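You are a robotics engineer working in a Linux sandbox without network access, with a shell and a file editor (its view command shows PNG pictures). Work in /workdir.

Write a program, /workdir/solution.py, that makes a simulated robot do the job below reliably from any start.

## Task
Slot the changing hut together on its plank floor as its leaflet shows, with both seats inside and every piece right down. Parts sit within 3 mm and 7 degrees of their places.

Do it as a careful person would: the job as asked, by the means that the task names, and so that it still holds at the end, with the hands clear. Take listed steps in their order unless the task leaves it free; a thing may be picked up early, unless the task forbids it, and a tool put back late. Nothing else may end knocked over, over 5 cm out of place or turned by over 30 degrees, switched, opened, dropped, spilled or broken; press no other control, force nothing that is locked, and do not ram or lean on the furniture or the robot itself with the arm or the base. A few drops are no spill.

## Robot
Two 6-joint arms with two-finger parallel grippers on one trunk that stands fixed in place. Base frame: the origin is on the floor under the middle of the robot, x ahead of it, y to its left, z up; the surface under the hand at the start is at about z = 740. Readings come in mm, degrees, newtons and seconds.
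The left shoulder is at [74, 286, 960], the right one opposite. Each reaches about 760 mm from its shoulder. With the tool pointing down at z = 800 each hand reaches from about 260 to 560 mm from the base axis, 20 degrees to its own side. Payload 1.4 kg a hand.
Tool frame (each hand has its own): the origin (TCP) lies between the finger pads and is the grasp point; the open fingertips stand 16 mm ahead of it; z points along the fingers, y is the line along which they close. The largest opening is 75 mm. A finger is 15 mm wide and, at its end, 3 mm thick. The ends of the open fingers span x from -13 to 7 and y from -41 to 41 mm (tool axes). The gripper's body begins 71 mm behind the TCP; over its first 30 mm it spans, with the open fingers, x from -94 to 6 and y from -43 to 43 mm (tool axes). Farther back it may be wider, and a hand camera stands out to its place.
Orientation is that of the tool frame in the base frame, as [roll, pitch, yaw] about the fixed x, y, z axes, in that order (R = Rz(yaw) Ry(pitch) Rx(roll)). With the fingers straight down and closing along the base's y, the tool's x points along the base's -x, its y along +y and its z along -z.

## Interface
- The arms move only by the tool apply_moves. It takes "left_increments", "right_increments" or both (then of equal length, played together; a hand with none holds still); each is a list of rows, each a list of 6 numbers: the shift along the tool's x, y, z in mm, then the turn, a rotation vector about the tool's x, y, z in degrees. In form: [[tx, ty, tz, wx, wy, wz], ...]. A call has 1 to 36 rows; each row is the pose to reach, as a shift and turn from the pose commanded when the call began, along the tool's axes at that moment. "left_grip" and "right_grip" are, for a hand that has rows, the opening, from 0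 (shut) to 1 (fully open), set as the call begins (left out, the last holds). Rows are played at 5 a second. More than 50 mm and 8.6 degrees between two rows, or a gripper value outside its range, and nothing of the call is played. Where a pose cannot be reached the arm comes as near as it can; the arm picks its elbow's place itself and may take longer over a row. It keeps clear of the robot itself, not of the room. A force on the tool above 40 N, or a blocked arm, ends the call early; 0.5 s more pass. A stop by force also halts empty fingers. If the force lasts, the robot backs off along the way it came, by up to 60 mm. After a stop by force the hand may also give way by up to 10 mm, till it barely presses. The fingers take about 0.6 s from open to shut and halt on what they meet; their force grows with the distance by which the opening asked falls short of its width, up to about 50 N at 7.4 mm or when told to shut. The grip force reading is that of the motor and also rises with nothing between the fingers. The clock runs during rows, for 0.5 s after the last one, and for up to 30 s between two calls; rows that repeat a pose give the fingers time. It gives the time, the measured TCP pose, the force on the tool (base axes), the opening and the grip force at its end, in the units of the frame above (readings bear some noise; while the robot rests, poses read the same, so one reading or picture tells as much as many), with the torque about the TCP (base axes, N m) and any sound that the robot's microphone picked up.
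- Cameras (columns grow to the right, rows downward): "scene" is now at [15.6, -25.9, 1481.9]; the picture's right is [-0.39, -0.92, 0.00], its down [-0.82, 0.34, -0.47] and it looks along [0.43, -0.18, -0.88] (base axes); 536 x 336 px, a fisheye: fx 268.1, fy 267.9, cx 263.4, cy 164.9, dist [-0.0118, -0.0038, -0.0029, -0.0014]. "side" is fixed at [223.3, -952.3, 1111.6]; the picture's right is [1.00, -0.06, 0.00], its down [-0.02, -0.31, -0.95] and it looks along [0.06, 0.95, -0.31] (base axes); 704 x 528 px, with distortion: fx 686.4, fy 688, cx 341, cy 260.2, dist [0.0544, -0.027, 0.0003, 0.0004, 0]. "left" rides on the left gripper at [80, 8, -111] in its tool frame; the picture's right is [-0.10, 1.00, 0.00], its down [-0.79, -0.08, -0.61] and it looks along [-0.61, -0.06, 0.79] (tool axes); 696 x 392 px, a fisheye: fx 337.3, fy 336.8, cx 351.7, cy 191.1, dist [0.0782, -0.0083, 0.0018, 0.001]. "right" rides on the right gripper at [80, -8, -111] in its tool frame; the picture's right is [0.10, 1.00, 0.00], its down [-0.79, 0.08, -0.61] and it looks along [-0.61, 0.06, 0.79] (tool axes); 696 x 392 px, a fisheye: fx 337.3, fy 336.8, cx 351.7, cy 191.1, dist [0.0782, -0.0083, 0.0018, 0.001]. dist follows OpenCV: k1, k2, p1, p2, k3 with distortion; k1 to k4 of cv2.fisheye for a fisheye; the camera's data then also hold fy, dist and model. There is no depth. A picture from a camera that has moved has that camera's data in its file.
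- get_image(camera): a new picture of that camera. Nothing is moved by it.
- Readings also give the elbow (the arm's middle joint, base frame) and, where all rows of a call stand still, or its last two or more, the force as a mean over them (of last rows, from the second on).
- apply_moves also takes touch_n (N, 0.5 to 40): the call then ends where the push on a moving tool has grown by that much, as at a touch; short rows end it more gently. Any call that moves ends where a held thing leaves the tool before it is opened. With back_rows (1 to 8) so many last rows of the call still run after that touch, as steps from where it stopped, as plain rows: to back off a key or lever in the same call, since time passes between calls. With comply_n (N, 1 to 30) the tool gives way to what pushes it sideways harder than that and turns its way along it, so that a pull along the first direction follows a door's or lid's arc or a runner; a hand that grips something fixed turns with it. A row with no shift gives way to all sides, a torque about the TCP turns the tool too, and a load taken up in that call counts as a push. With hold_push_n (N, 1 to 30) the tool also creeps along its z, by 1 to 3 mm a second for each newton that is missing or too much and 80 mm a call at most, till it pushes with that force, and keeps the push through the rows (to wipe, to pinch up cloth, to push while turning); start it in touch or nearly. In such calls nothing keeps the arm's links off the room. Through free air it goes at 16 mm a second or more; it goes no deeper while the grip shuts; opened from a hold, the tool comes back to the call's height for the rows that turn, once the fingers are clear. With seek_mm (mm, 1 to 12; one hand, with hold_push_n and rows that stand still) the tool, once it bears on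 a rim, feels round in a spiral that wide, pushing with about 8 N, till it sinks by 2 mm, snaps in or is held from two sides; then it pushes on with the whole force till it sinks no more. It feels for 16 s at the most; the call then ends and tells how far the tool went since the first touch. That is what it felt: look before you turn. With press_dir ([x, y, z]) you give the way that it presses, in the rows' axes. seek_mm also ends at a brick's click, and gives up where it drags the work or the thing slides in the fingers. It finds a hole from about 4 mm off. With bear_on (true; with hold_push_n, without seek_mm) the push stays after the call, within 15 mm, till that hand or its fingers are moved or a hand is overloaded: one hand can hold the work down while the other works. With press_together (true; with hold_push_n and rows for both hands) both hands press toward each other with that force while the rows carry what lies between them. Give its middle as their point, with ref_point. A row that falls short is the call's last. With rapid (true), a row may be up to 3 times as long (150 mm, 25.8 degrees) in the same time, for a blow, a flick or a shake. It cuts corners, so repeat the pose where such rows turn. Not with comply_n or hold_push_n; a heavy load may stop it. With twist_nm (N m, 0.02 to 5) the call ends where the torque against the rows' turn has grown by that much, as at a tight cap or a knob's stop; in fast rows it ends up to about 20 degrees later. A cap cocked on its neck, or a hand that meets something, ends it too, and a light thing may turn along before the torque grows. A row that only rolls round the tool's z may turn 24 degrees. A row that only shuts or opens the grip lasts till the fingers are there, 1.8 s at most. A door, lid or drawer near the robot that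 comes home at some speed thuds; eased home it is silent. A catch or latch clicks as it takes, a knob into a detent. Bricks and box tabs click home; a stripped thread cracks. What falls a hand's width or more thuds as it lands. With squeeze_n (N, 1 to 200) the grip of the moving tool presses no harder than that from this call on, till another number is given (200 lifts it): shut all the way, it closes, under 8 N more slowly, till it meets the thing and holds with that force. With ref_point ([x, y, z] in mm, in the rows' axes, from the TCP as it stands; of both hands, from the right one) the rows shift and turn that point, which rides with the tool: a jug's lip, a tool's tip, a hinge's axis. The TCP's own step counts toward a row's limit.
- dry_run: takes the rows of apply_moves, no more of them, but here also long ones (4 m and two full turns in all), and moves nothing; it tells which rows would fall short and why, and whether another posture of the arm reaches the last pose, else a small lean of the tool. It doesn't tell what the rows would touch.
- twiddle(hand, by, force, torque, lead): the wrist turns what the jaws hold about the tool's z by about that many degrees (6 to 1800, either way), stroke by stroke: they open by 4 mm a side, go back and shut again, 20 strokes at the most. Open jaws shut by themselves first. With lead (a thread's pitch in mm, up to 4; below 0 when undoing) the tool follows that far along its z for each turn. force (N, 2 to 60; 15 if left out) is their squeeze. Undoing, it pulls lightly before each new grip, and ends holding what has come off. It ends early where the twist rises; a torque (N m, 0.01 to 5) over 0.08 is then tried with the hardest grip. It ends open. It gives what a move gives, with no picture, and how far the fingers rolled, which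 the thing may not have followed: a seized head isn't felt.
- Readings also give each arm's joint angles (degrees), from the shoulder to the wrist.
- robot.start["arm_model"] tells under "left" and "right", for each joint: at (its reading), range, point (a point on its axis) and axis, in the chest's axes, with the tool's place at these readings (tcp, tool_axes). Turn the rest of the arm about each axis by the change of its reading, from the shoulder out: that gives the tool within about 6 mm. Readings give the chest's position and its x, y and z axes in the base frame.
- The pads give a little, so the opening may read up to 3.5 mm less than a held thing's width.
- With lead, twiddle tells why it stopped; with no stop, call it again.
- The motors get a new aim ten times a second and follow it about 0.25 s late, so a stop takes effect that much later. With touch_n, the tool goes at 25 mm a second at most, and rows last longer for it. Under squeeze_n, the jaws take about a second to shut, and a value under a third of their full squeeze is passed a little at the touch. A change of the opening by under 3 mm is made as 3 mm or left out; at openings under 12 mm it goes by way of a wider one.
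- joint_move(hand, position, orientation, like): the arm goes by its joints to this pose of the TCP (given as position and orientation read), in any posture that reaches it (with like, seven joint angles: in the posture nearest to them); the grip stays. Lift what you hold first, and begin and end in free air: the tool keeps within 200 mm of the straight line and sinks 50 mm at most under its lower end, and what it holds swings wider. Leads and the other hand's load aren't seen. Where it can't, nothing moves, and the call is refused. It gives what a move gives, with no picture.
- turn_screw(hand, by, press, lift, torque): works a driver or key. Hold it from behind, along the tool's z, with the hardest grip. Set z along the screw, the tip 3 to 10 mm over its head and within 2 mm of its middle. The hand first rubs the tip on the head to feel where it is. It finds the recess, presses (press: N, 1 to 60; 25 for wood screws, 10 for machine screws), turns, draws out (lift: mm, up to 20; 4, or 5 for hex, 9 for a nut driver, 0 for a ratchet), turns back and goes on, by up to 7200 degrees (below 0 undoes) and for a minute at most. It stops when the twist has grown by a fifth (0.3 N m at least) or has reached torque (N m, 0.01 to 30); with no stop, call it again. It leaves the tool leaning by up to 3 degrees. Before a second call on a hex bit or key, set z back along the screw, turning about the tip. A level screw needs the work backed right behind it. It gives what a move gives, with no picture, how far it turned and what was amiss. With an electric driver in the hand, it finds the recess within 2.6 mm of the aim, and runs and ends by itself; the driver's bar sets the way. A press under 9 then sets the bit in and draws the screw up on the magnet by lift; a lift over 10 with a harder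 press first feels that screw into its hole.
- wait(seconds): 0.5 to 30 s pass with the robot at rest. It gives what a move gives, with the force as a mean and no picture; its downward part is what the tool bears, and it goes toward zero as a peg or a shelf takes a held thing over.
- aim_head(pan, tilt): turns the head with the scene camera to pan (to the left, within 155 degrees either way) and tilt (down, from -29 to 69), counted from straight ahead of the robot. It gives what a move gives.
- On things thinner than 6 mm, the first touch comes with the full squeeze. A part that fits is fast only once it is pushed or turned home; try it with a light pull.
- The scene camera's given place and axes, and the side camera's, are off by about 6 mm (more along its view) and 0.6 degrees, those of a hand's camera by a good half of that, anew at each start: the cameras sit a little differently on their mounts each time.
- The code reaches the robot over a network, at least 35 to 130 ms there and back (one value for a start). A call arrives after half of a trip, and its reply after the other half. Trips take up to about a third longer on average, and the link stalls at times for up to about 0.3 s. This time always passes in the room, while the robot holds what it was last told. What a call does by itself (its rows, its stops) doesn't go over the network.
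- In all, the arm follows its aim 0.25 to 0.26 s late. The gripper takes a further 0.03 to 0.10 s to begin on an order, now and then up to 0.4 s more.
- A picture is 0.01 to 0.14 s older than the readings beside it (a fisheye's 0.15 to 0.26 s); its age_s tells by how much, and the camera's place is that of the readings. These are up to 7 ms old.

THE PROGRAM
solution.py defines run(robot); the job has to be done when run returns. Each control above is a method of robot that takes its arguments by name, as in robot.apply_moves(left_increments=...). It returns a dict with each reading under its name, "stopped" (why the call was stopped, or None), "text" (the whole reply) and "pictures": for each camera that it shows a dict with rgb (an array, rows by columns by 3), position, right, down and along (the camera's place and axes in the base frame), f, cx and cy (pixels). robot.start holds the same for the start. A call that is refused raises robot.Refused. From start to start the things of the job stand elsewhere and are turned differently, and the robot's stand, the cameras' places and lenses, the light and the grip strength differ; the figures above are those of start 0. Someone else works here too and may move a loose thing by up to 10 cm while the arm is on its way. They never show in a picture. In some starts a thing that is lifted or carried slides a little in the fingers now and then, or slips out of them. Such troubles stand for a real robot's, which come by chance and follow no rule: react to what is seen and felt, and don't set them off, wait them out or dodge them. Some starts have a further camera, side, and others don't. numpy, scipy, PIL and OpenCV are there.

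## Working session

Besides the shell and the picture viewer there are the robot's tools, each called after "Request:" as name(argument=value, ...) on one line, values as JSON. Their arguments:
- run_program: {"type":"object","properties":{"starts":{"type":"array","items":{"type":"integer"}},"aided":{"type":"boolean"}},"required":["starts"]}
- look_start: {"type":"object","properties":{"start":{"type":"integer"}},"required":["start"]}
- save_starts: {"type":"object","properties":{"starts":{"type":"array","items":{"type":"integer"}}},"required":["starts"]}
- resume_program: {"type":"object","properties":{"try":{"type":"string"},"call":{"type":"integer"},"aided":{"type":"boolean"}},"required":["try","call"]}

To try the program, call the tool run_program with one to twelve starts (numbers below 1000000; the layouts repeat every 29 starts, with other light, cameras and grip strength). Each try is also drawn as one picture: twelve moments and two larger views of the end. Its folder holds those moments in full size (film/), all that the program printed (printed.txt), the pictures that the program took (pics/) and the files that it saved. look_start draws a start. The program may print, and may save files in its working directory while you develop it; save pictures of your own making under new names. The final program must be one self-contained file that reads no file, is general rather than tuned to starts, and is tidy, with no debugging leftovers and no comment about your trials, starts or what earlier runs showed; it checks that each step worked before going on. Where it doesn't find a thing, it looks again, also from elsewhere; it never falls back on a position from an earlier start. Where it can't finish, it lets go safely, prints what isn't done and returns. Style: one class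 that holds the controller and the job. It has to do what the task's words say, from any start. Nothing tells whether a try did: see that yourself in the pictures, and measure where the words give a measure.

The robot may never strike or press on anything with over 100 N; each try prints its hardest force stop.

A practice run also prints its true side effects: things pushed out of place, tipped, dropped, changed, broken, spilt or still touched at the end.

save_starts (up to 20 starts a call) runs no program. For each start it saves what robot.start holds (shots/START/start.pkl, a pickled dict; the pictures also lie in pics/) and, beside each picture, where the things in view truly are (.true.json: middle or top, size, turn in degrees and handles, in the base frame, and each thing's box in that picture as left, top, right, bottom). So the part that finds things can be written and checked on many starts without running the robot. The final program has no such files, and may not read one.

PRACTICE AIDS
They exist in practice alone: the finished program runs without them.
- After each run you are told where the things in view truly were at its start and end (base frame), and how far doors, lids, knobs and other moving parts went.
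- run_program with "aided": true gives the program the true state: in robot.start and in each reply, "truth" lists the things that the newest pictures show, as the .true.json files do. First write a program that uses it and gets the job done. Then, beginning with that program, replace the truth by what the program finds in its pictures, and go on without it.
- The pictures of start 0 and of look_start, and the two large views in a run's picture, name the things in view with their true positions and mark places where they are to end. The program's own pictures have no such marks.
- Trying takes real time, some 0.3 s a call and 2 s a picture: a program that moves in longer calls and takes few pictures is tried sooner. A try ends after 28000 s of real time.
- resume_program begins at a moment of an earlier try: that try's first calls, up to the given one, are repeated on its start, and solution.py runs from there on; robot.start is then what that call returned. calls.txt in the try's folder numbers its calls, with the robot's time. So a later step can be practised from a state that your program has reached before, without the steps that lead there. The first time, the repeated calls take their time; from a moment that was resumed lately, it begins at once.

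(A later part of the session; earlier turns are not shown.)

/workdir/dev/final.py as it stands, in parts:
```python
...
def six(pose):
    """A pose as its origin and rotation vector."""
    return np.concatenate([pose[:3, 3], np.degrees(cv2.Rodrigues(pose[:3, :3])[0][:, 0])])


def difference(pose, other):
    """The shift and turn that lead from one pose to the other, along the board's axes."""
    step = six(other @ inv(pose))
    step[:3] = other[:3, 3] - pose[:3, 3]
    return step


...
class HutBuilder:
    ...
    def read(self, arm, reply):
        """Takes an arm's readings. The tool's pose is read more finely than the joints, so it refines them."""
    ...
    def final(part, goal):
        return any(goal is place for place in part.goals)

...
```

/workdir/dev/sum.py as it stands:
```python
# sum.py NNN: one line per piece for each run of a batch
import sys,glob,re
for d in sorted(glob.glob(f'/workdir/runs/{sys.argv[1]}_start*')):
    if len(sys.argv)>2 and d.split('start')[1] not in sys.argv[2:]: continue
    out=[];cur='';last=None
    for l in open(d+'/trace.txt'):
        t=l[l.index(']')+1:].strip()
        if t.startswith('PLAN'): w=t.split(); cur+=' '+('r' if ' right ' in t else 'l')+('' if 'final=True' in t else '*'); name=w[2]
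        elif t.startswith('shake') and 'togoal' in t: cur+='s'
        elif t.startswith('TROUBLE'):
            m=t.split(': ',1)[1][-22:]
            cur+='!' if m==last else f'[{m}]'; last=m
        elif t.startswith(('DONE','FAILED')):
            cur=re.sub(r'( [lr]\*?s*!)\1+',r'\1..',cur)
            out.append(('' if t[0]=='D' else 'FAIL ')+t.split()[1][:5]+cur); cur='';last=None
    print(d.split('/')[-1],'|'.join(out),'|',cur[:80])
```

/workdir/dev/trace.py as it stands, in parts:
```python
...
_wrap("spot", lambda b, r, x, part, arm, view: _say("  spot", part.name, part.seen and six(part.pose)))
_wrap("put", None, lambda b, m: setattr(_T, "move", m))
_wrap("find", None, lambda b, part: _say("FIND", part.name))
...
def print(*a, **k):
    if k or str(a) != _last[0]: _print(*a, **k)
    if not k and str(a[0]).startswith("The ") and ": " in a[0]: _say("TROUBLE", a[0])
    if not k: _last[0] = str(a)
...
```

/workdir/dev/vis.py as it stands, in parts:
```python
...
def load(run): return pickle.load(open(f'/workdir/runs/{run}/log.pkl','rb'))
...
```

Request:
run_program(starts=[67,42,69,43,52,45,46,48])

```text
start 67: the program ran to its end; ended at 1363 s after 524 calls; force stops 0; side effects: none; picture: runs/022_start67/film.png
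truly, at the start (base frame, mm): cabin seat middle [213.0, -257.0, 749.0], turned 82.0 degrees; cabin seat middle [235.0, -408.0, 760.0], turned -16.0 degrees; striped gable middle [470.0, 90.0, 809.0], turned 0.0 degrees; striped gable middle [470.0, 140.0, 809.0], turned 0.0 degrees; striped gable middle [470.0, 190.0, 809.0], turned 0.0 degrees; plain cabin wall middle [525.0, -325.0, 787.0], turned -90.0 degrees; doorway wall middle [478.0, -325.0, 787.0], turned -90.0 degrees; pink cabin door middle [355.0, 90.0, 783.0], turned 0.0 degrees; purple cabin door middle [355.0, 140.0, 783.0], turned 0.0 degrees; picket fence middle [275.0, 100.0, 772.0], turned -90.0 degrees; picket fence middle [275.0, 190.0, 772.0], turned -90.0 degrees; cabin roof middle [372.0, -325.0, 776.0], turned -90.0 degrees; pennant flag middle [355.0, 225.0, 779.0], turned 90.0 degrees; plank floor middle [410.0, -80.0, 754.0], turned -90.0 degrees; hut work board middle [390.0, -80.0, 750.0], turned -90.0 degrees; changing hut leaflet middle [676.0, -84.0, 873.0], turned -87.0 degrees
truly, at the end (base frame, mm): cabin seat middle [461.0, -115.0, 765.0], turned 90.0 degrees; cabin seat middle [461.0, -45.0, 765.0], turned -90.0 degrees; striped gable middle [440.0, -149.0, 811.0], turned 0.0 degrees; striped gable middle [440.0, -79.0, 811.0], turned 0.0 degrees; striped gable middle [440.0, -9.0, 811.0], turned 0.0 degrees; plain cabin wall middle [480.0, -80.0, 800.0], turned -90.0 degrees; doorway wall middle [401.0, -80.0, 800.0], turned -90.0 degrees; pink cabin door middle [380.0, -27.0, 785.0], turned -1.0 degrees; purple cabin door middle [380.0, -133.0, 785.0], turned 0.0 degrees; picket fence middle [328.0, -152.0, 774.0], turned -91.0 degrees; picket fence middle [328.0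, -8.0, 774.0], turned -89.0 degrees; cabin roof middle [440.0, -79.0, 858.0], turned -90.0 degrees; pennant flag middle [440.0, -94.0, 905.0], turned -90.0 degrees; tower staircase middle [525.0, -600.0, 775.0], turned -90.0 degrees; slide tower middle [525.0, -680.0, 781.0], turned -90.0 degrees
The roof: the left arm stopped short (out of reach).
The hut is built.

start 42: the program crashed; ended at 1327 s after 507 calls; force stops 0; side effects: hut flag is still touched; picture: runs/022_start42/film.png
truly, at the start (base frame, mm): cabin seat middle [369.0, -163.0, 760.0], turned 146.0 degrees; cabin seat middle [365.0, -305.0, 760.0], turned -90.0 degrees; striped gable middle [570.0, 140.0, 809.0], turned 0.0 degrees; striped gable middle [570.0, 190.0, 809.0], turned 0.0 degrees; striped gable middle [570.0, 240.0, 809.0], turned 0.0 degrees; plain cabin wall middle [625.0, -275.0, 787.0], turned -90.0 degrees; doorway wall middle [578.0, -275.0, 787.0], turned -90.0 degrees; pink cabin door middle [455.0, 140.0, 783.0], turned 0.0 degrees; purple cabin door middle [455.0, 190.0, 783.0], turned 0.0 degrees; picket fence middle [375.0, 150.0, 772.0], turned -90.0 degrees; picket fence middle [375.0, 240.0, 772.0], turned -90.0 degrees; cabin roof middle [472.0, -275.0, 776.0], turned -90.0 degrees; pennant flag middle [455.0, 275.0, 779.0], turned 90.0 degrees; plank floor middle [510.0, -30.0, 754.0], turned -90.0 degrees; hut work board middle [490.0, -30.0, 750.0], turned -90.0 degrees
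truly, at the end (base frame, mm): cabin seat middle [539.0, 2.0, 765.0], turned 87.0 degrees; cabin seat middle [535.0, -68.0, 765.0], turned 87.0 degrees; striped gable middle [514.0, -100.0, 812.0], turned -3.0 degrees; striped gable middle [518.0, -30.0, 812.0], turned -3.0 degrees; striped gable middle [522.0, 40.0, 812.0], turned -3.0 degrees; plain cabin wall middle [557.0, -33.0, 800.0], turned -93.0 degrees; doorway wall middle [478.0, -28.0, 801.0], turned -93.0 degrees; pink cabin door middle [459.0, 25.0, 785.0], turned -3.0 degrees; purple cabin door middle [453.0, -81.0, 785.0], turned -4.0 degrees; picket fence middle [400.0, -97.0, 774.0], turned -93.0 degrees; picket fence middle [408.0, 47.0, 774.0], turned -93.0 degrees; cabin roof middle [520.0, -29.0, 859.0], turned -93.0 degrees; pennant flag middle [522.0, -43.0, 907.0], turned -91.0 degrees; plank floor middle [486.0, -30.0, 754.0], turned -93.0 degrees; hut work board middle [466.0, -29.0, 750.0], turned -93.0 degrees; changing hut leaflet middle [781.0, 6.0, 873.0], turned -95.0 degrees
The flag: the roof has moved.
Traceback (most recent call last):
  File "solution.py", line 496, in install
    self.put(move)
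    ~~~~~~~~^^^^^^
  File "solution.py", line 1677, in g
    r = f(self, *a, **k)
  File "solution.py", line 628, in put
    self.check_hold(eyes, part)
    ~~~~~~~~~~~~~~~^^^^^^^^^^^^
  File "solution.py", line 653, in check_hold
    raise Trouble(f"the {part.host.name} has moved")
RuntimeError: the roof has moved

During handling of the above exception, another exception occurred:

Traceback (most recent call last):
  File "solution.py", line 1741, in run
    (globals().get("dev_run") or _dev_build)(b)
    ~~~~~~~~~~~~~~~~~~~~~~~~~~~~~~~~~~~~~~~~^^^
  File "solution.py", line 1731, in _dev_build
    b.build()
    ~~~~~~~^^
  File "solution.py", line 432, in build
    self.install(part)
    ~~~~~~~~~~~~^^^^^^
  File "solution.py", line 1725, in go
    try: install(part); _say("DONE", part.name, round(_T.t - t), "floor", six(b.floor.pose))
         ~~~~~~~^^^^^^
  File "solution.py", line 505, in install
    self.recover(move, hopeless or len(part.troubles) % 2 == 0)
    ~~~~~~~~~~~~^^^^^^^^^^^^^^^^^^^^^^^^^^^^^^^^^^^^^^^^^^^^^^^
  File "solution.py", line 529, in recover
    self.put(Record(**dict(vars(move), goal=goal)), False)
    ~~~~~~~~^^^^^^^^^^^^^^^^^^^^^^^^^^^^^^^^^^^^^^^^^^^^^^
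  File "solution.py", line 1676, in g
    x = before(self, *a, **k) if before else None
        ~~~~~~^^^^^^^^^^^^^^^
TypeError: <lambda>() takes 2 positional arguments but 3 were given

start 69: the program ran to its end; ended at 1486 s after 594 calls; force stops 0; side effects: none; picture: runs/022_start69/film.png
truly, at the start (base frame, mm): cabin seat middle [194.0, -144.0, 760.0], turned -51.0 degrees; cabin seat middle [187.0, -288.0, 760.0], turned 129.0 degrees; striped gable middle [420.0, 240.0, 809.0], turned 0.0 degrees; striped gable middle [420.0, 290.0, 809.0], turned 0.0 degrees; striped gable middle [420.0, 340.0, 809.0], turned 0.0 degrees; plain cabin wall middle [475.0, -175.0, 787.0], turned -90.0 degrees; doorway wall middle [428.0, -175.0, 787.0], turned -90.0 degrees; pink cabin door middle [305.0, 240.0, 783.0], turned 0.0 degrees; purple cabin door middle [305.0, 290.0, 783.0], turned 0.0 degrees; picket fence middle [225.0, 250.0, 772.0], turned -90.0 degrees; picket fence middle [225.0, 340.0, 772.0], turned -90.0 degrees; cabin roof middle [322.0, -175.0, 776.0], turned -90.0 degrees; pennant flag middle [305.0, 375.0, 779.0], turned 90.0 degrees; plank floor middle [360.0, 70.0, 754.0], turned -90.0 degrees; hut work board middle [340.0, 70.0, 750.0], turned -90.0 degrees; changing hut leaflet middle [679.0, 92.0, 873.0], turned -97.0 degrees
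truly, at the end (base frame, mm): cabin seat middle [410.0, 105.0, 765.0], turned -90.0 degrees; cabin seat middle [411.0, 35.0, 765.0], turned 91.0 degrees; striped gable middle [391.0, 0.0, 811.0], turned 0.0 degrees; striped gable middle [391.0, 70.0, 811.0], turned 0.0 degrees; striped gable middle [391.0, 141.0, 811.0], turned 0.0 degrees; plain cabin wall middle [431.0, 71.0, 800.0], turned -90.0 degrees; doorway wall middle [351.0, 70.0, 800.0], turned -90.0 degrees; pink cabin door middle [330.0, 123.0, 785.0], turned 0.0 degrees; purple cabin door middle [330.0, 17.0, 785.0], turned 0.0 degrees; picket fence middle [278.0, -2.0, 774.0], turned -90.0 degrees; picket fence middle [278.0, 142.0, 774.0], turned -90.0 degrees; cabin roof middle [391.0, 71.0, 858.0], turned -90.0 degrees; pennant flag middle [391.0, 55.0, 905.0], turned -87.0 degrees; tower staircase middle [475.0, -450.0, 775.0], turned -90.0 degrees; slide tower middle [475.0, -530.0, 781.0], turned -90.0 degrees; striped lifebuoy middle [425.0, -595.0, 746.0], turned -90.0 degrees
The flag: it does not sit right.
The hut is built.

start 43: the program ran to its end; ended at 1380 s after 529 calls; force stops 0; side effects: none; picture: runs/022_start43/film.png
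truly, at the start (base frame, mm): cabin seat middle [324.0, -97.0, 760.0], turned -84.0 degrees; cabin seat middle [298.0, -286.0, 760.0], turned 143.0 degrees; striped gable middle [520.0, 240.0, 809.0], turned 0.0 degrees; striped gable middle [520.0, 290.0, 809.0], turned 0.0 degrees; striped gable middle [520.0, 340.0, 809.0], turned 0.0 degrees; plain cabin wall middle [575.0, -175.0, 787.0], turned -90.0 degrees; doorway wall middle [528.0, -175.0, 787.0], turned -90.0 degrees; pink cabin door middle [405.0, 240.0, 783.0], turned 0.0 degrees; purple cabin door middle [405.0, 290.0, 783.0], turned 0.0 degrees; picket fence middle [325.0, 250.0, 772.0], turned -90.0 degrees; picket fence middle [325.0, 340.0, 772.0], turned -90.0 degrees; cabin roof middle [422.0, -175.0, 776.0], turned -90.0 degrees; pennant flag middle [405.0, 375.0, 779.0], turned 90.0 degrees; hut work board middle [440.0, 70.0, 750.0], turned -90.0 degrees; plank floor middle [460.0, 70.0, 754.0], turned -90.0 degrees
truly, at the end (base frame, mm): cabin seat middle [509.0, 105.0, 765.0], turned 90.0 degrees; cabin seat middle [510.0, 35.0, 765.0], turned 91.0 degrees; striped gable middle [491.0, 1.0, 811.0], turned 0.0 degrees; striped gable middle [490.0, 70.0, 811.0], turned 0.0 degrees; striped gable middle [489.0, 141.0, 811.0], turned 0.0 degrees; plain cabin wall middle [530.0, 70.0, 800.0], turned -89.0 degrees; doorway wall middle [450.0, 70.0, 800.0], turned -89.0 degrees; pink cabin door middle [429.0, 123.0, 785.0], turned 0.0 degrees; purple cabin door middle [430.0, 17.0, 785.0], turned 0.0 degrees; picket fence middle [377.0, -2.0, 774.0], turned -89.0 degrees; picket fence middle [376.0, 142.0, 774.0], turned -89.0 degrees; cabin roof middle [490.0, 72.0, 858.0], turned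 -89.0 degrees; pennant flag middle [490.0, 57.0, 905.0], turned -85.0 degrees; tower staircase middle [575.0, -450.0, 775.0], turned -90.0 degrees; slide tower middle [575.0, -530.0, 781.0], turned -90.0 degrees; striped lifebuoy middle [525.0, -595.0, 746.0], turned -90.0 degrees
The flag: the work board or the plank floor has moved.
The hut is built.

start 52: the program ran to its end; ended at 1229 s after 489 calls; force stops 0; side effects: none; picture: runs/022_start52/film.png
truly, at the start (base frame, mm): cabin seat middle [212.0, -47.0, 760.0], turned 28.0 degrees; cabin seat middle [186.0, -125.0, 760.0], turned 135.0 degrees; striped gable middle [420.0, 240.0, 809.0], turned 0.0 degrees; striped gable middle [420.0, 290.0, 809.0], turned 0.0 degrees; striped gable middle [420.0, 340.0, 809.0], turned 0.0 degrees; plain cabin wall middle [475.0, -175.0, 787.0], turned -90.0 degrees; doorway wall middle [428.0, -175.0, 787.0], turned -90.0 degrees; pink cabin door middle [305.0, 240.0, 783.0], turned 0.0 degrees; purple cabin door middle [305.0, 290.0, 783.0], turned 0.0 degrees; picket fence middle [225.0, 250.0, 772.0], turned -90.0 degrees; picket fence middle [225.0, 340.0, 772.0], turned -90.0 degrees; cabin roof middle [322.0, -175.0, 776.0], turned -90.0 degrees; pennant flag middle [305.0, 375.0, 779.0], turned 90.0 degrees; plank floor middle [360.0, 70.0, 754.0], turned -90.0 degrees; hut work board middle [340.0, 70.0, 750.0], turned -90.0 degrees; changing hut leaflet middle [664.0, 53.0, 873.0], turned -99.0 degrees
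truly, at the end (base frame, mm): cabin seat middle [411.0, 35.0, 765.0], turned -90.0 degrees; cabin seat middle [411.0, 105.0, 765.0], turned 90.0 degrees; striped gable middle [391.0, 1.0, 811.0], turned 0.0 degrees; striped gable middle [391.0, 70.0, 811.0], turned 0.0 degrees; striped gable middle [390.0, 141.0, 811.0], turned 0.0 degrees; plain cabin wall middle [430.0, 70.0, 800.0], turned -90.0 degrees; doorway wall middle [351.0, 70.0, 800.0], turned -90.0 degrees; pink cabin door middle [330.0, 123.0, 785.0], turned 0.0 degrees; purple cabin door middle [330.0, 17.0, 785.0], turned 0.0 degrees; picket fence middle [278.0, -2.0, 774.0], turned -90.0 degrees; picket fence middle [278.0, 142.0, 774.0], turned -90.0 degrees; cabin roof middle [391.0, 70.0, 858.0], turned -90.0 degrees; pennant flag middle [391.0, 55.0, 905.0], turned -87.0 degrees; tower staircase middle [475.0, -450.0, 775.0], turned -90.0 degrees; slide tower middle [475.0, -530.0, 781.0], turned -90.0 degrees; striped lifebuoy middle [425.0, -595.0, 746.0], turned -90.0 degrees
The hut is built.

start 45: the program ran to its end; ended at 1199 s after 464 calls; force stops 0; side effects: none; picture: runs/022_start45/film.png
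truly, at the start (base frame, mm): cabin seat middle [213.0, -41.0, 760.0], turned 43.0 degrees; cabin seat middle [215.0, -232.0, 760.0], turned 134.0 degrees; striped gable middle [420.0, 190.0, 809.0], turned 0.0 degrees; striped gable middle [420.0, 240.0, 809.0], turned 0.0 degrees; striped gable middle [420.0, 290.0, 809.0], turned 0.0 degrees; plain cabin wall middle [475.0, -225.0, 787.0], turned -90.0 degrees; doorway wall middle [428.0, -225.0, 787.0], turned -90.0 degrees; pink cabin door middle [305.0, 190.0, 783.0], turned 0.0 degrees; purple cabin door middle [305.0, 240.0, 783.0], turned 0.0 degrees; picket fence middle [225.0, 200.0, 772.0], turned -90.0 degrees; picket fence middle [225.0, 290.0, 772.0], turned -90.0 degrees; cabin roof middle [322.0, -225.0, 776.0], turned -90.0 degrees; pennant flag middle [305.0, 325.0, 779.0], turned 90.0 degrees; plank floor middle [360.0, 20.0, 754.0], turned -90.0 degrees; hut work board middle [340.0, 20.0, 750.0], turned -90.0 degrees; changing hut leaflet middle [640.0, 16.0, 873.0], turned -89.0 degrees
truly, at the end (base frame, mm): cabin seat middle [410.0, -15.0, 765.0], turned 89.0 degrees; cabin seat middle [410.0, 55.0, 765.0], turned 91.0 degrees; striped gable middle [391.0, -50.0, 811.0], turned 0.0 degrees; striped gable middle [391.0, 20.0, 811.0], turned 0.0 degrees; striped gable middle [391.0, 90.0, 811.0], turned 0.0 degrees; plain cabin wall middle [430.0, 20.0, 800.0], turned -90.0 degrees; doorway wall middle [351.0, 20.0, 800.0], turned -90.0 degrees; pink cabin door middle [330.0, 73.0, 785.0], turned 0.0 degrees; purple cabin door middle [329.0, -33.0, 785.0], turned 0.0 degrees; picket fence middle [277.0, -52.0, 774.0], turned -90.0 degrees; picket fence middle [277.0, 92.0, 774.0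], turned -89.0 degrees; cabin roof middle [391.0, 21.0, 858.0], turned -90.0 degrees; pennant flag middle [391.0, 6.0, 905.0], turned -85.0 degrees; tower staircase middle [475.0, -500.0, 775.0], turned -90.0 degrees; slide tower middle [475.0, -580.0, 781.0], turned -90.0 degrees; striped lifebuoy middle [425.0, -645.0, 746.0], turned -90.0 degrees
The plain wall: it does not sit right.
The hut is built.

start 46: the program crashed; ended at 1806 s after 700 calls; force stops 1, the hardest at 55 N; side effects: hut fence0 is still touched; picture: runs/022_start46/film.png
truly, at the start (base frame, mm): cabin seat middle [209.0, -211.0, 760.0], turned 146.0 degrees; cabin seat middle [224.0, -415.0, 760.0], turned 0.0 degrees; striped gable middle [420.0, 90.0, 809.0], turned 0.0 degrees; striped gable middle [420.0, 140.0, 809.0], turned 0.0 degrees; striped gable middle [420.0, 190.0, 809.0], turned 0.0 degrees; plain cabin wall middle [475.0, -325.0, 787.0], turned -90.0 degrees; doorway wall middle [428.0, -325.0, 787.0], turned -90.0 degrees; pink cabin door middle [305.0, 90.0, 783.0], turned 0.0 degrees; purple cabin door middle [305.0, 140.0, 783.0], turned 0.0 degrees; picket fence middle [225.0, 100.0, 772.0], turned -90.0 degrees; picket fence middle [225.0, 190.0, 772.0], turned -90.0 degrees; cabin roof middle [322.0, -325.0, 776.0], turned -90.0 degrees; pennant flag middle [305.0, 225.0, 779.0], turned 90.0 degrees; plank floor middle [360.0, -80.0, 754.0], turned -90.0 degrees; hut work board middle [340.0, -80.0, 750.0], turned -90.0 degrees; changing hut leaflet middle [647.0, 18.0, 873.0], turned -97.0 degrees
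truly, at the end (base frame, mm): cabin seat middle [417.0, -41.0, 765.0], turned -90.0 degrees; cabin seat middle [417.0, -111.0, 765.0], turned -90.0 degrees; striped gable middle [398.0, -146.0, 811.0], turned 0.0 degrees; striped gable middle [397.0, -76.0, 811.0], turned 0.0 degrees; striped gable middle [397.0, -6.0, 811.0], turned 0.0 degrees; plain cabin wall middle [437.0, -77.0, 800.0], turned -90.0 degrees; doorway wall middle [357.0, -77.0, 800.0], turned -90.0 degrees; pink cabin door middle [336.0, -23.0, 785.0], turned 1.0 degrees; purple cabin door middle [336.0, -129.0, 785.0], turned 0.0 degrees; picket fence middle [280.0, -142.0, 798.0], turned -91.0 degrees; picket fence middle [226.0, 191.0, 772.0], turned -90.0 degrees; cabin roof middle [323.0, -324.0, 776.0], turned -90.0 degrees; pennant flag middle [306.0, 227.0, 778.0], turned 90.0 degrees; plank floor middle [367.0, -76.0, 754.0], turned -90.0 degrees; hut work board middle [341.0, -79.0, 750.0], turned -90.0 degrees; changing hut leaflet middle [647.0, 18.0, 873.0], turned -97.0 degrees
The gable: it does not sit right.
The doorway wall: the work board or the plank floor has moved.
The purple door: the left arm stopped short (stopped in row 2 (left hand): the force on the tool passed its limit at 55 N (the readings are from after the stop); the commanded pose is now the measured one).
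The fence: it does not slip in.
Traceback (most recent call last):
  File "solution.py", line 496, in install
    self.put(move)
    ~~~~~~~~^^^^^^
  File "solution.py", line 1677, in g
    r = f(self, *a, **k)
  File "solution.py", line 633, in put
    self.enter(arm, goal, eyes, *guide)
    ~~~~~~~~~~^^^^^^^^^^^^^^^^^^^^^^^^^
  File "solution.py", line 697, in enter
    raise Trouble("it does not slip in")
RuntimeError: it does not slip in

During handling of the above exception, another exception occurred:

Traceback (most recent call last):
  File "solution.py", line 1741, in run
    (globals().get("dev_run") or _dev_build)(b)
    ~~~~~~~~~~~~~~~~~~~~~~~~~~~~~~~~~~~~~~~~^^^
  File "solution.py", line 1731, in _dev_build
    b.build()
    ~~~~~~~^^
  File "solution.py", line 432, in build
    self.install(part)
    ~~~~~~~~~~~~^^^^^^
  File "solution.py", line 1725, in go
    try: install(part); _say("DONE", part.name, round(_T.t - t), "floor", six(b.floor.pose))
         ~~~~~~~^^^^^^
  File "solution.py", line 505, in install
    self.recover(move, hopeless or len(part.troubles) % 2 == 0)
    ~~~~~~~~~~~~^^^^^^^^^^^^^^^^^^^^^^^^^^^^^^^^^^^^^^^^^^^^^^^
  File "solution.py", line 529, in recover
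    self.put(Record(**dict(vars(move), goal=goal)), False)
    ~~~~~~~~^^^^^^^^^^^^^^^^^^^^^^^^^^^^^^^^^^^^^^^^^^^^^^
  File "solution.py", line 1676, in g
    x = before(self, *a, **k) if before else None
        ~~~~~~^^^^^^^^^^^^^^^
TypeError: <lambda>() takes 2 positional arguments but 3 were given

start 48: the program ran to its end; ended at 1059 s after 422 calls; force stops 0; side effects: none; picture: runs/022_start48/film.png
truly, at the start (base frame, mm): cabin seat middle [308.0, -171.0, 760.0], turned -119.0 degrees; cabin seat middle [294.0, -274.0, 760.0], turned 167.0 degrees; striped gable middle [520.0, 140.0, 809.0], turned 0.0 degrees; striped gable middle [520.0, 190.0, 809.0], turned 0.0 degrees; striped gable middle [520.0, 240.0, 809.0], turned 0.0 degrees; plain cabin wall middle [575.0, -275.0, 787.0], turned -90.0 degrees; doorway wall middle [528.0, -275.0, 787.0], turned -90.0 degrees; pink cabin door middle [405.0, 140.0, 783.0], turned 0.0 degrees; purple cabin door middle [405.0, 190.0, 783.0], turned 0.0 degrees; picket fence middle [325.0, 150.0, 772.0], turned -90.0 degrees; picket fence middle [325.0, 240.0, 772.0], turned -90.0 degrees; cabin roof middle [422.0, -275.0, 776.0], turned -90.0 degrees; pennant flag middle [405.0, 275.0, 779.0], turned 90.0 degrees; plank floor middle [460.0, -30.0, 754.0], turned -90.0 degrees; hut work board middle [440.0, -30.0, 750.0], turned -90.0 degrees
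truly, at the end (base frame, mm): cabin seat middle [511.0, -65.0, 765.0], turned 89.0 degrees; cabin seat middle [511.0, 5.0, 765.0], turned 89.0 degrees; striped gable middle [491.0, -100.0, 811.0], turned 0.0 degrees; striped gable middle [490.0, -30.0, 811.0], turned 0.0 degrees; striped gable middle [490.0, 40.0, 811.0], turned 0.0 degrees; plain cabin wall middle [531.0, -30.0, 800.0], turned -90.0 degrees; doorway wall middle [451.0, -30.0, 800.0], turned -90.0 degrees; pink cabin door middle [430.0, 23.0, 785.0], turned 0.0 degrees; purple cabin door middle [430.0, -83.0, 785.0], turned 0.0 degrees; picket fence middle [378.0, -102.0, 774.0], turned -90.0 degrees; picket fence middle [378.0, 42.0, 774.0], turned -90.0 degrees; cabin roof middle [490.0, -29.0, 858.0], turned -90.0 degrees; pennant flag middle [490.0, -45.0, 905.0], turned -92.0 degrees; tower staircase middle [575.0, -550.0, 775.0], turned -90.0 degrees; slide tower middle [575.0, -630.0, 781.0], turned -90.0 degrees
The hut is built.
```

```bash
cd /workdir; sed -i 's/_wrap("put", None, lambda b, m: /_wrap("put", None, lambda b, m, *a: /' dev/trace.py; python3 dev/sum.py 022; cat dev/tr.sh dev/t.sh; awk '/PLAN.* flag/{p=1} p' runs/022_start42/trace.txt | grep -v "route\|opening" | sed -E 's/\[ *([0-9]+)\|[ 0-9]+\]/\1/; s/ F \[[^]]*\]//' | cut -c1-250 | tail -42
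```

```text
022_start42 seat rs|seat rsssss|gable ls|gable ls|gable ls|plain rsss|doorw rsss|purpl lss|pink ls|fence rs|fence ls|roof rs |  l* l[the roof has moved.]!
022_start43 seat lssss|seat r*s ls|gable ls|gable ls|gable ls|plain rsssssss|doorw rsss|purpl ls|pink ls|fence ls|fence ls|roof rsss|flag l[plank floor has moved.] l | 
022_start45 seat r*s ls|seat rss|gable ls|gable ls|gable ls|plain rsssss[it does not sit right.] l|doorw rsss|purpl ls|pink ls|fence ls|fence ls|roof rss|flag l | 
022_start46 seat rssss|seat rsss|gable rs|gable ls[it does not sit right.] rs|gable ls|plain rsssss|doorw r[plank floor has moved.]sssssssssssssssss|purpl l*[now the measured one).]s ls|pink l*s rssss |  rsssssssssssss[it does not slip in.]sssssssssssss!
022_start48 seat rss|seat rs|gable ls|gable ls|gable ls|plain rssss|doorw rsss|purpl ls|pink ls|fence rs|fence ls|roof rssss|flag l | 
022_start52 seat lsssss|seat lsss|gable ls|gable ls|gable ls|plain rsssss|doorw rsss|purpl l*ss ls|pink ls|fence lsss|fence lsss|roof rsss|flag l | 
022_start67 seat rs|seat r*s r*s rss|gable rs|gable ls|gable ls|plain rssss|doorw rsss|purpl ls|pink ls|fence rss|fence ls|roof r[ short (out of reach).]sss|flag l* r | 
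022_start69 seat lsssss|seat r*s lss|gable ls|gable ls|gable lss|plain rsssss|doorw rsss|purpl l*ss ls|pink l*ss ls|fence ls|fence ls|roof rssssss|flag l[it does not sit right.] l | 
#!/bin/sh
# tr.sh RUN FROM TO: a compact piece of a trace, between two patterns
awk "/$2/{p=1} p{print} p&&/$3/{exit}" /workdir/runs/$1/trace.txt | grep -v "opening" | sed -E 's/^\[ *([0-9]+)\|[ 0-9]*\]/\1/; s/  +/ /g; s/\[ /[/g; s/ ([lr]\??) ([0-9.\/,R]+) \[[^]]*\]/ \1 \2/g' | cut -c1-${4:-230}
#!/bin/sh
# t.sh RUN T0 T1 [DROP]: a compact trace between two sim times
awk -v a=$2 -v b=$3 '{t=substr($0,2,5)+0} t>=a&&t<=b' /workdir/runs/$1/trace.txt | grep -v -E "opening|${4:-vantage|route}" | sed -E 's/^\[ *([0-9]+)\|[ 0-9]*\]/\1/; s/  +/ /g; s/\[ /[/g; s/ ([lr]\??) ([0-9.\/,R]+) \[[^]]*\]/ \1 \2/g; s/ F \[[^]]*\]//; s/ \([0-9.]+s\)//; s/-0\.0/0/g; s/\b0\.0\b/0/g; s/\b0\././g' | cut -c1-${5:-190}
1180     glide c430 e92 off [-0.5 -0.1 -1.5] togoal [ -0.8   0.0  26.6 -12.3   0.9 179.5]
1189   vantage [-215.1  133.1  148.2] y5 p40 r0 (2.5s)
1199   look#384 c436 r 0.81/582,0.88/148,R0.38/124 [-3.3  2.6  4.4  0.6 -0.2  0.4] l 0.86/681,0.96/55,R0.00/0 [-1.2 -0.2  0.5 -0.2  0.1  0.2] | 0.95/38 inhand [-2.0 -0.2 -0.2 -0.1  0.7 -0.5] togoal [ 1.5 -3.3 29.2 -0.5  1.0  0.5]
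1203     glide c437 e93 off [-0.1 -0.1 -0.0] togoal [-1.1 -0.3 28.0 -0.3  0.4  0.1]
1206     glide c438 e95 off [ 0.0 -0.7 -1.5] togoal [ 0.4 -0.0  3.5 -0.0  0.1  0.1]
1206   look#387 c440 r 0.82/573,0.90/142,R0.41/123 [-0.1 -0.8 -0.6 -0.1  0.1 -0.1] l 0.86/760,0.98/42,R0.00/0 [-0.1  0.4 -0.5 -0.0  0.1  0.0] | 0.91/23 inhand [-1.2 -0.0  0.3 -0.0 -0.2 -0.5] togoal [ 1.6  0.2  4.2 -0.2  0.0  0.5]
1210   look#389 c443 r 0.82/570,0.90/144,R0.44/122 [-0.1 -0.7 -0.3 -0.1  0.0 -0.1] l 0.85/788,0.98/41,R0.00/0 [-0.3 -0.6  0.4  0.1 -0.1  0.0] | 0.81/16 inhand [-0.1  0.4  0.3  0.9 -1.0 -1.3] togoal [ 2.8 -0.4  0.8 -1.4 -1.1  0.8]
1218     glide c446 e89 off [-0.8 -0.9 -1.2]
1218   look#393 c448 r 0.83/584,0.91/148,R0.43/121 [ 0.6 -0.2  0.1 -0.0 -0.1  0.1] l 0.87/713,0.94/89,R0.40/5 [ 0.3  0.1  0.2 -0.2  0.0 -0.1] | 0.96/75 moved [-1.0  0.7  0.9  1.2  4.9  2.6] togoal [ 2.5 -0.1  1.6 -0.4  3.8  3.2]
1227 PLAN c449 flag left final=True cost 2.3 w6 from [-54.8 283.6  26.3] y-87 p54 r-0 to [ 30.2  -0.0 150.8] y-90 p58 r0 (3.5s)
1235   look#397 c452 l 0.88/647,0.95/78,R0.49/35 [ 0.9 -1.6  0.2 -0.8 -0.0  0.2] | 0.98/46 moved [-0.0 -0.2 -0.1  0.4 -0.8  0.3] togoal [-281.4  -86.3 -134.3   -0.0    3.0    3.7]
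1238     glide c453 e88 off [-2.9  0.9 -2.9]
1241     glide c454 e89 off [0.2 1.3 0.2]
1244   shut c455 gap 5.4
1246   shut c456 gap 4.7
1249     glide c458 e88 off [-0.8  0.6 -0.9] togoal [-282.8  -88.6 -107.3   -0.6    3.0    3.8]
1254   vantage [-160.3  -17.4  250.3] y55 p40 r0 (2.3s)
1262   look#407 c463 r 0.70/270,1.00/16 [ 1.0 -1.3  0.1 -0.1 -0.4 -0.1] l 0.84/61,0.00/0 [-0.7 -3.7 -1.7 -0.4 -0.4  0.3] | 0.89/303 moved [-2.1  1.0 -0.2  0.0 -0.2  0.4] togoal [   1.6    0.0  -48.5    3.0    0.1 -179.6]
1262   look#408 c465 r 0.69/270,0.95/20,R0.84/204 [ 0.1  0.4 -0.6  0.1 -0.0  0.0] l 0.85/67,0.00/0,R1.00/98 [ 0.1 -0.1  0.4  0.0 -0.0  0.0] | 1.00/67 inhand [ 1.5 -0.2  1.1  2.3  2.7  1.4] togoal [-5.7 -3.3 40.1  1.5  1.8 -2.8]
1267     glide c466 e52 off [-0.2  0.5 -5.6] togoal [-1.6 -0.5 22.4 -0.4  0.5 -0.1]
1270     glide c467 e56 off [0.6 0.2 0.4] togoal [-0.7  0.7  5.4  0.0  0.3 -0.0]
1270   look#411 c469 r 0.68/269,1.00/18 [ 0.1 -0.8  0.2 -0.1  0.0 -0.0] l? 0.71/45,0.00/0 [ 0.7 -1.1 -2.3 -0.2 -0.1  0.0] | 0.80/373 moved [-1.3  0.6  0.5 -0.2 -0.0  0.0] togoal [   1.6    0.2  -48.5    3.0    0.4 -179.5]
1270   look#412 c471 r 0.67/271,1.00/17,R0.81/200 [-0.1  0.2  0.1  0.0  0.0  0.0] l 0.72/47,0.00/0,R0.80/160 [ 0.1 -0.1  0.0  0.0  0.0  0.0] | 0.92/48 inhand [-0.5  0.1  2.9  0.1 -1.3 -0.5] togoal [-0.6  0.0  4.3 -0.2 -1.1  0.2]
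1275   look#414 c474 r 0.67/273,0.94/16 [ 0.1 -0.1 -0.0 -0.0 -0.0 -0.0] l? 0.73/48,0.00/0 [ 0.0 -0.1 -1.2 -0.1 -0.1  0.1] | 0.68/392 moved [-0.3  0.5  0.5 -0.2  0.0 -0.1] togoal [   1.6    0.4  -48.5    3.0    0.7 -179.6]
1275   look#415 c476 r 0.70/274,0.89/18,R0.77/197 [-0.0  0.1 -0.2  0.0 -0.0  0.0] l 0.76/50,0.00/0,R0.59/181 [-0.0  0.0 -0.1 -0.0  0.0  0.0] | 0.84/38 inhand [-0.3  0.0  0.4  0.2 -0.0 -0.0] togoal [-0.6  0.2 -0.8 -0.3 -0.7 -0.2]
1275   centre
1282   look#417 c479 r 0.66/271,0.88/16 [-0.1  0.2 -0.2  0.0  0.0 -0.0] l? 0.72/50,0.00/0 [ 0.0 -0.4  0.5  0.2 -0.1  0.1] | 0.71/406 moved [ 1.0 -0.3 -0.2 -0.0  0.1 -0.1] togoal [   1.7    0.4  -48.5    3.2    0.8 -179.7]
1282   look#418 c481 r 0.69/277,1.00/17,R0.78/204 [-0.0  0.1 -0.1  0.0  0.0  0.0] l 0.76/50,0.00/0,R0.61/187 [-0.0  0.0  0.0 -0.0  0.0  0.0] | 0.94/33 inhand [-0.3 -0.1  0.4  0.0 -0.5  0.2] togoal [ 0.1  0.5 -0.8 -0.0 -1.1 -0.7]
1287   look#420 c484 r 0.68/271,0.94/17 [ 0.1 -0.1  0.5 -0.0 -0.0 -0.0] l? 0.72/50,0.00/0 [-0.6 -1.0  0.6  0.0  0.1 -0.0] | 0.70/397 moved [ 0.7  0.3  0.2  0.0 -0.1  0.1] togoal [   1.7    0.4  -48.5    3.1    0.7 -179.5]
1287   look#421 c486 r 0.67/275,0.88/16,R0.82/198 [ 0.0 -0.0 -0.1 -0.0 -0.0 -0.0] l 0.73/51,0.00/0,R0.58/189 [-0.1 -0.0  0.2 -0.0  0.0  0.0] | 0.97/35 inhand [ 0.5  0.1  0.0  0.2 -0.7 -0.2] togoal [ 0.2  0.2 -1.2 -0.9 -1.3 -0.1]
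1293   look#423 c489 r 0.68/271,0.88/16 [ 0.1 -0.2  0.3 -0.1 -0.0  0.0] l? 0.74/54,0.00/0 [-0.6 -0.6  0.4 -0.0 -0.0  0.1] | 0.74/419 moved [ 2.3 -0.1  0.6  0.6 -0.1 -0.2] togoal [   1.6   -0.1  -48.5    3.0   -0.1 -179.7]
1293   look#424 c491 r 0.73/277,0.83/18,R0.77/206 [-0.0  0.3 -0.2  0.0 -0.0  0.0] l 0.75/55,0.00/0,R0.72/195 [-0.1  0.0  0.1 -0.0 -0.0 -0.0] | 0.87/38 inhand [ 0.3  0.0 -1.3  0.1  1.0  0.1] togoal [-1.5  0.4 -0.9 -0.7  0.5 -0.2]
1298   look#426 c494 r 0.68/269,0.88/17 [ 0.0  0.0  0.0 -0.0  0.0 -0.0] l? 0.73/49,0.00/0 [-0.2 -0.3  0.1 -0.0  0.1  0.1] | 0.70/407 moved [ 0.1 -0.0  0.5  0.3 -0.0 -0.0] togoal [   1.6   -0.3  -48.5    3.0   -0.5 -179.7]
1298   look#427 c496 r 0.67/272,0.78/18,R0.74/204 [-0.0  0.2 -0.0  0.0 -0.0 -0.0] l 0.75/52,0.00/0,R0.65/187 [-0.0  0.0  0.1 -0.0  0.0  0.0] | 0.93/42 inhand [-0.1 -0.1 -0.2 -0.0  0.5  0.1] togoal [-1.7  0.5 -0.8 -1.0  0.4  0.2]
1304   look#429 c499 r 0.69/264,0.76/17 [-0.1 -0.4  0.3 -0.0  0.0 -0.0] l? 0.72/46,0.00/0 [-0.3 -0.5 -0.3 -0.1  0.1 -0.0] | 0.69/400 moved [-0.8 -0.9  1.2  1.3 -0.1  0.1] togoal [   1.6   -1.4  -48.5    2.9   -2.6 -179.6]
1311 TROUBLE The flag: the roof has moved.
1312   shut c501 gap 4.7
1312   vantage [-180.8  -74.4  277.1] y-20 p40 r0 (2.4s)
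1320   look#434 c505 r 0.93/307,0.94/17 [-0.2 -2.2 -0.2 -0.1  0.3 -0.1] l? 0.72/47,0.00/0 [ 0.5 -0.3  1.1  0.1 -0.3  0.2] | 0.61/386 moved [ 2.0 -1.7 -0.6  1.3  0.2 -0.7] togoal [  1.8  -2.5 -48.4  -3.3   4.6 179.5]
1326 TROUBLE The flag: the roof has moved.
1327   shut c507 gap 4.7
1327 END rss 283
```

```bash
cd /workdir; cat > dev/rf.py <<'EOF'
# rf.py RUN...: the roof's offset from its place (board axes) in the states before the looks since it was first there
import sys,pickle
exec(open('/workdir/dev/final.py').read())
np.set_printoptions(precision=1, suppress=True, linewidth=200, floatmode="fixed")
for run in sys.argv[1:]:
    L=pickle.load(open(f'/workdir/runs/{run}/log.pkl','rb')); last=None; print(run)
    for i,e in list(enumerate(L['log']))+[(9999,dict(kind='look',state=L['end'],part=[]))]:
        if e['kind']!='look': continue
        pose,loose,seen,goals=e['state']['parts'][-2]
        if pose is None or loose or any(a['part']==[11] for a in e['state']['arms']): continue
        d=min((difference(g,pose) for g in goals),key=norm); s=str(d[[0,1,2,5]])
        if last is None or np.abs(d-last).max()>.25: print('  ',i,d,'floor',six(e['state']['parts'][0][0])[[0,1,5]]); last=d
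EOF
python3 dev/rf.py 022_start42 022_start43 022_start45 022_start48 022_start52 022_start67 022_start69
```

```text
022_start42
   366 [-0.6 -0.7 -0.6 -0.1  0.3 -0.3] floor [ 0.6  3.4 -0.1]
   371 [-1.0 -0.6 -1.2 -0.1 -0.1  0.0] floor [ 0.4  3.4 -0.1]
   408 [-2.0 -2.6 -1.3  0.1 -0.1  0.4] floor [ 1.1  1.1 -0.2]
   412 [-2.6 -3.8 -0.8  0.1 -0.3  0.5] floor [ 1.0  0.9 -0.1]
   415 [-3.1 -4.0 -0.3  0.1 -0.5  0.4] floor [ 1.0  0.7 -0.1]
   418 [-2.8 -2.9 -0.5 -0.1 -0.5  0.3] floor [ 1.0  0.5 -0.1]
   421 [-3.0 -2.2 -0.3  0.0 -0.5  0.4] floor [ 1.0  0.4 -0.1]
   424 [-3.0  0.1  0.3  0.1  0.1  0.3] floor [ 1.0  0.4 -0.1]
   427 [-3.0  0.2  0.8  0.1  0.3  0.2] floor [ 1.0  0.4 -0.1]
   434 [-2.0 -0.7  1.9  0.1  1.6  0.4] floor [ 1.0  0.4 -0.1]
   9999 [-0.3  1.4  1.3 -0.1  3.0 -0.3] floor [ 1.0  0.3 -0.1]
022_start43
   395 [-0.0  0.3 -1.9 -0.2 -0.1  0.0] floor [-0.2  0.4  0.3]
   400 [-0.7 -0.2 -1.3 -0.4  0.1 -0.2] floor [-0.1  0.2  0.3]
   425 [-0.6 -0.0 -1.0  0.1 -0.1  0.6] floor [-0.4  0.2  0.4]
   429 [-1.1 -0.3 -1.2  0.1 -0.1  0.5] floor [-0.5  0.1  0.4]
   432 [-0.9 -2.6 -1.5  0.0 -0.1  0.6] floor [-0.8  0.2  0.4]
   441 [-1.2 -2.7 -1.5 -0.0 -0.2  0.6] floor [-1.2  0.4  0.3]
   444 [-1.3 -0.7 -1.5 -0.0 -0.2  0.6] floor [-1.2  0.4  0.3]
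   447 [-1.2  0.9 -1.5  0.0 -0.1  0.6] floor [-1.2  0.3  0.3]
   452 [-0.8  1.1 -1.0  0.1 -0.3  0.4] floor [-1.0  0.3  0.4]
022_start45
   361 [ 0.1 -0.5 -0.6 -0.2  0.2  0.0] floor [0.6 0.4 0.0]
   366 [-0.2 -0.2 -0.9 -0.2 -0.1  0.0] floor [ 0.8  0.3 -0.0]
   380 [-0.2  0.2 -0.8  0.2  0.0  0.1] floor [ 0.7  0.0 -0.0]
   384 [-0.2  0.5 -0.8  0.1 -0.1  0.0] floor [ 0.5 -0.3 -0.1]
   397 [-0.1  0.7 -0.6  0.1 -0.0  0.1] floor [ 0.5 -0.9 -0.1]
022_start48
   323 [-0.4 -0.7 -0.4 -0.2  0.0 -0.1] floor [ 0.3 -0.1 -0.1]
   328 [-1.1 -0.8 -0.3 -0.1 -0.3  0.2] floor [ 0.5 -0.2 -0.1]
   340 [-1.0  0.2 -0.5  0.1 -0.2  0.4] floor [ 0.5 -0.1 -0.1]
   344 [-1.3 -0.2 -1.0  0.0 -0.0  0.4] floor [ 0.6 -0.0 -0.1]
   347 [-1.4 -0.9 -1.0 -0.0 -0.1  0.4] floor [ 0.5  0.0 -0.1]
   350 [-1.1 -0.8 -1.3 -0.0  0.0  0.5] floor [ 0.5  0.1 -0.1]
   353 [-1.1  0.2 -1.3 -0.0 -0.0  0.4] floor [ 0.4  0.1 -0.1]
   358 [-0.2  0.4 -1.0  0.1  0.1  0.3] floor [ 0.6  0.2 -0.1]
022_start52
   378 [ 0.6 -1.3  0.3 -0.3 -0.1 -0.1] floor [ 0.6 -0.2 -0.0]
   383 [-0.7 -1.7 -0.9 -0.3 -0.2  0.1] floor [ 0.6 -0.1 -0.0]
   397 [-0.6 -2.2 -0.9  0.4 -0.2  0.3] floor [ 0.5 -0.2 -0.1]
   401 [-0.4 -0.3 -1.0  0.3 -0.2  0.4] floor [ 0.5 -0.2 -0.1]
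   404 [-0.4 -3.4 -1.0  0.4 -0.2  0.4] floor [ 0.5 -0.2 -0.1]
   408 [-0.4 -0.3 -0.9  0.3 -0.3  0.4] floor [ 0.5 -0.2 -0.2]
   413 [-0.8 -0.4 -0.9  0.3 -0.3  0.5] floor [ 0.5 -0.1 -0.2]
022_start67
   396 [-0.3 -0.2 -0.2 -0.1 -0.1 -0.1] floor [0.6 0.1 0.1]
   401 [-0.5 -0.5 -0.9 -0.1 -0.1 -0.0] floor [0.8 0.0 0.1]
   440 [-0.3 -0.8 -2.0 -0.0  0.4  0.1] floor [ 2.0  0.5 -0.1]
   444 [-0.2 -1.2 -2.0 -0.1  0.3  0.1] floor [ 1.6  0.4 -0.1]
   447 [-0.3  0.4 -1.7 -0.2  0.2  0.0] floor [ 1.4  0.2 -0.1]
022_start69
   439 [-0.3  0.0 -0.0 -0.3 -0.3 -0.1] floor [ 0.6 -0.2  0.1]
   444 [-0.3 -0.0 -0.3 -0.2 -0.2 -0.1] floor [ 0.7 -0.2  0.1]
   458 [ 0.1 -0.2 -0.8  0.3 -0.1 -0.0] floor [ 0.6 -0.4  0.1]
   462 [ 0.2 -0.6 -1.1  0.3 -0.1  0.1] floor [ 0.6 -0.5  0.0]
   465 [ 0.0 -1.2 -1.1  0.3 -0.2  0.2] floor [ 0.6 -0.5  0.0]
   483 [-0.0 -1.4 -1.1  0.3 -0.1  0.1] floor [ 0.7 -0.6 -0.0]
   486 [ 0.1 -2.3 -1.2  0.3 -0.1  0.1] floor [ 0.6 -0.6 -0.0]
   489 [-0.0 -2.6 -1.0  0.3 -0.2  0.2] floor [ 0.6 -0.5 -0.0]
   492 [ 0.5 -2.4 -0.7 -0.1 -0.2  0.7] floor [ 0.5 -0.5 -0.1]
   495 [-0.1 -0.3 -0.8  0.2  0.0 -0.1] floor [ 0.5 -0.5 -0.1]
   500 [-0.0 -0.0 -1.2  0.3 -0.2  0.3] floor [ 0.6 -0.5 -0.1]
```

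```bash
cd /workdir; grep -E "DONE" runs/022_start42/trace.txt | cut -c1-90; dev/t.sh 022_start42 1040 1182 "route|glide|shake|shut" 200
```

```text
[  210| 366] DONE seat 92 floor [ 0.1  0.1  0.0  0.0  0.0 -0.1]
[  321| 548] DONE seat 110 floor [-0.1  0.6  0.0  0.0  0.0  0.1]
[  401| 645] DONE gable 81 floor [0.2 0.5 0.0 0.0 0.0 0.1]
[  466| 730] DONE gable 65 floor [-0.1  0.8  0.0  0.0  0.0  0.1]
[  526| 811] DONE gable 60 floor [0.3 0.4 0.0 0.0 0.0 0.2]
[  654|1031] DONE plain wall 128 floor [0.2 0.8 0.0 0.0 0.0 0.1]
[  765|1237] DONE doorway wall 111 floor [ 0.8  0.6  0.0  0.0  0.0 -0.1]
[  857|1416] DONE purple door 92 floor [-0.9  1.5  0.0  0.0  0.0 -0.0]
[  919|1534] DONE pink door 62 floor [ 1.3  1.1  0.0  0.0  0.0 -0.1]
[  994|1659] DONE fence 75 floor [ 1.2  0.6  0.0  0.0  0.0 -0.1]
[ 1066|1789] DONE fence 72 floor [ 1.0  3.7  0.0  0.0  0.0 -0.0]
[ 1142|1920] DONE roof 77 floor [ 0.4  3.4  0.0  0.0  0.0 -0.1]
1040 look#333 c379 r .71/519,.99/138 l .98/112,.96/782 | .76/66 inhand [-.6 -.1 .4 0 .4 -.2] togoal [-.4 3.3 24.6 1.0 -.7 -.5]
1052 look#337 c384 r .72/513,.99/102 l .67/175,.97/732 | .74/65 inhand [0 0 .2 -.3 .5 0] togoal [.3 .2 -.1 -.3 -.5 .3]
1059 look#341 c389 r .72/553,.99/108 l .96/110,.96/660 | .70/94 moved [.7 .4 -.4 1.4 .2 -1.0] togoal [.1 .4 -.3 1.0 -.3 -.7]
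1066 DONE fence 72 floor [1.0 3.7 0 0 0 0]
1066 PLAN c390 roof right final=True cost 2.7 w14 from [-37.9 -245.0 44.6] y90 p50 r0 to [31.0 4.3 127.0] y90 p50 r0
1082 look#346 c394 r .86/421,1.00/69 | .76/241 moved [-2.1 -.2 .8 0 -.4 .1] togoal [-251.2 68.4 -81.6 .2 -.4 .1]
1106 vantage [-152.1 26.2 200.0] y-55 p40 r-0
1116 look#358 c407 l 1.00/175,.77/111 r? 1.00/16,1.00/12 | .65/660 inhand [-2.4 -.3 3.1 -.1 .5 -.2] togoal [4.5 1.5 30.1 .6 .4 .2]
1128 look#362 c412 l 1.00/150,.82/98 r .99/121,.00/0 | .64/636 inhand [0 .1 0 0 -.1 -.2] togoal [-.5 .9 -.7 .3 .1 -.2]
1128 centre
1135 look#366 c417 l 1.00/156,.82/102 r .99/125,1.00/10 | .79/534 moved [.1 .5 -.5 -.4 0 .3] togoal [-.6 1.0 -1.2 -.1 .1 0]
1142 DONE roof 77 floor [.4 3.4 0 0 0 -.1]
1142 PLAN c418 flag left final=False cost 0 w6 from [-55.0 292.7 24.9] y90 p21 r0 to [-55.0 288.7 25.0] y-90 p23 r0
1161 look#371 c422 l .92/492,.00/0,R0.00/0 | .93/42 moved [0 -.2 .1 .2 1.8 0] togoal [0 .2 .1 -12.2 .3 179.5]
```

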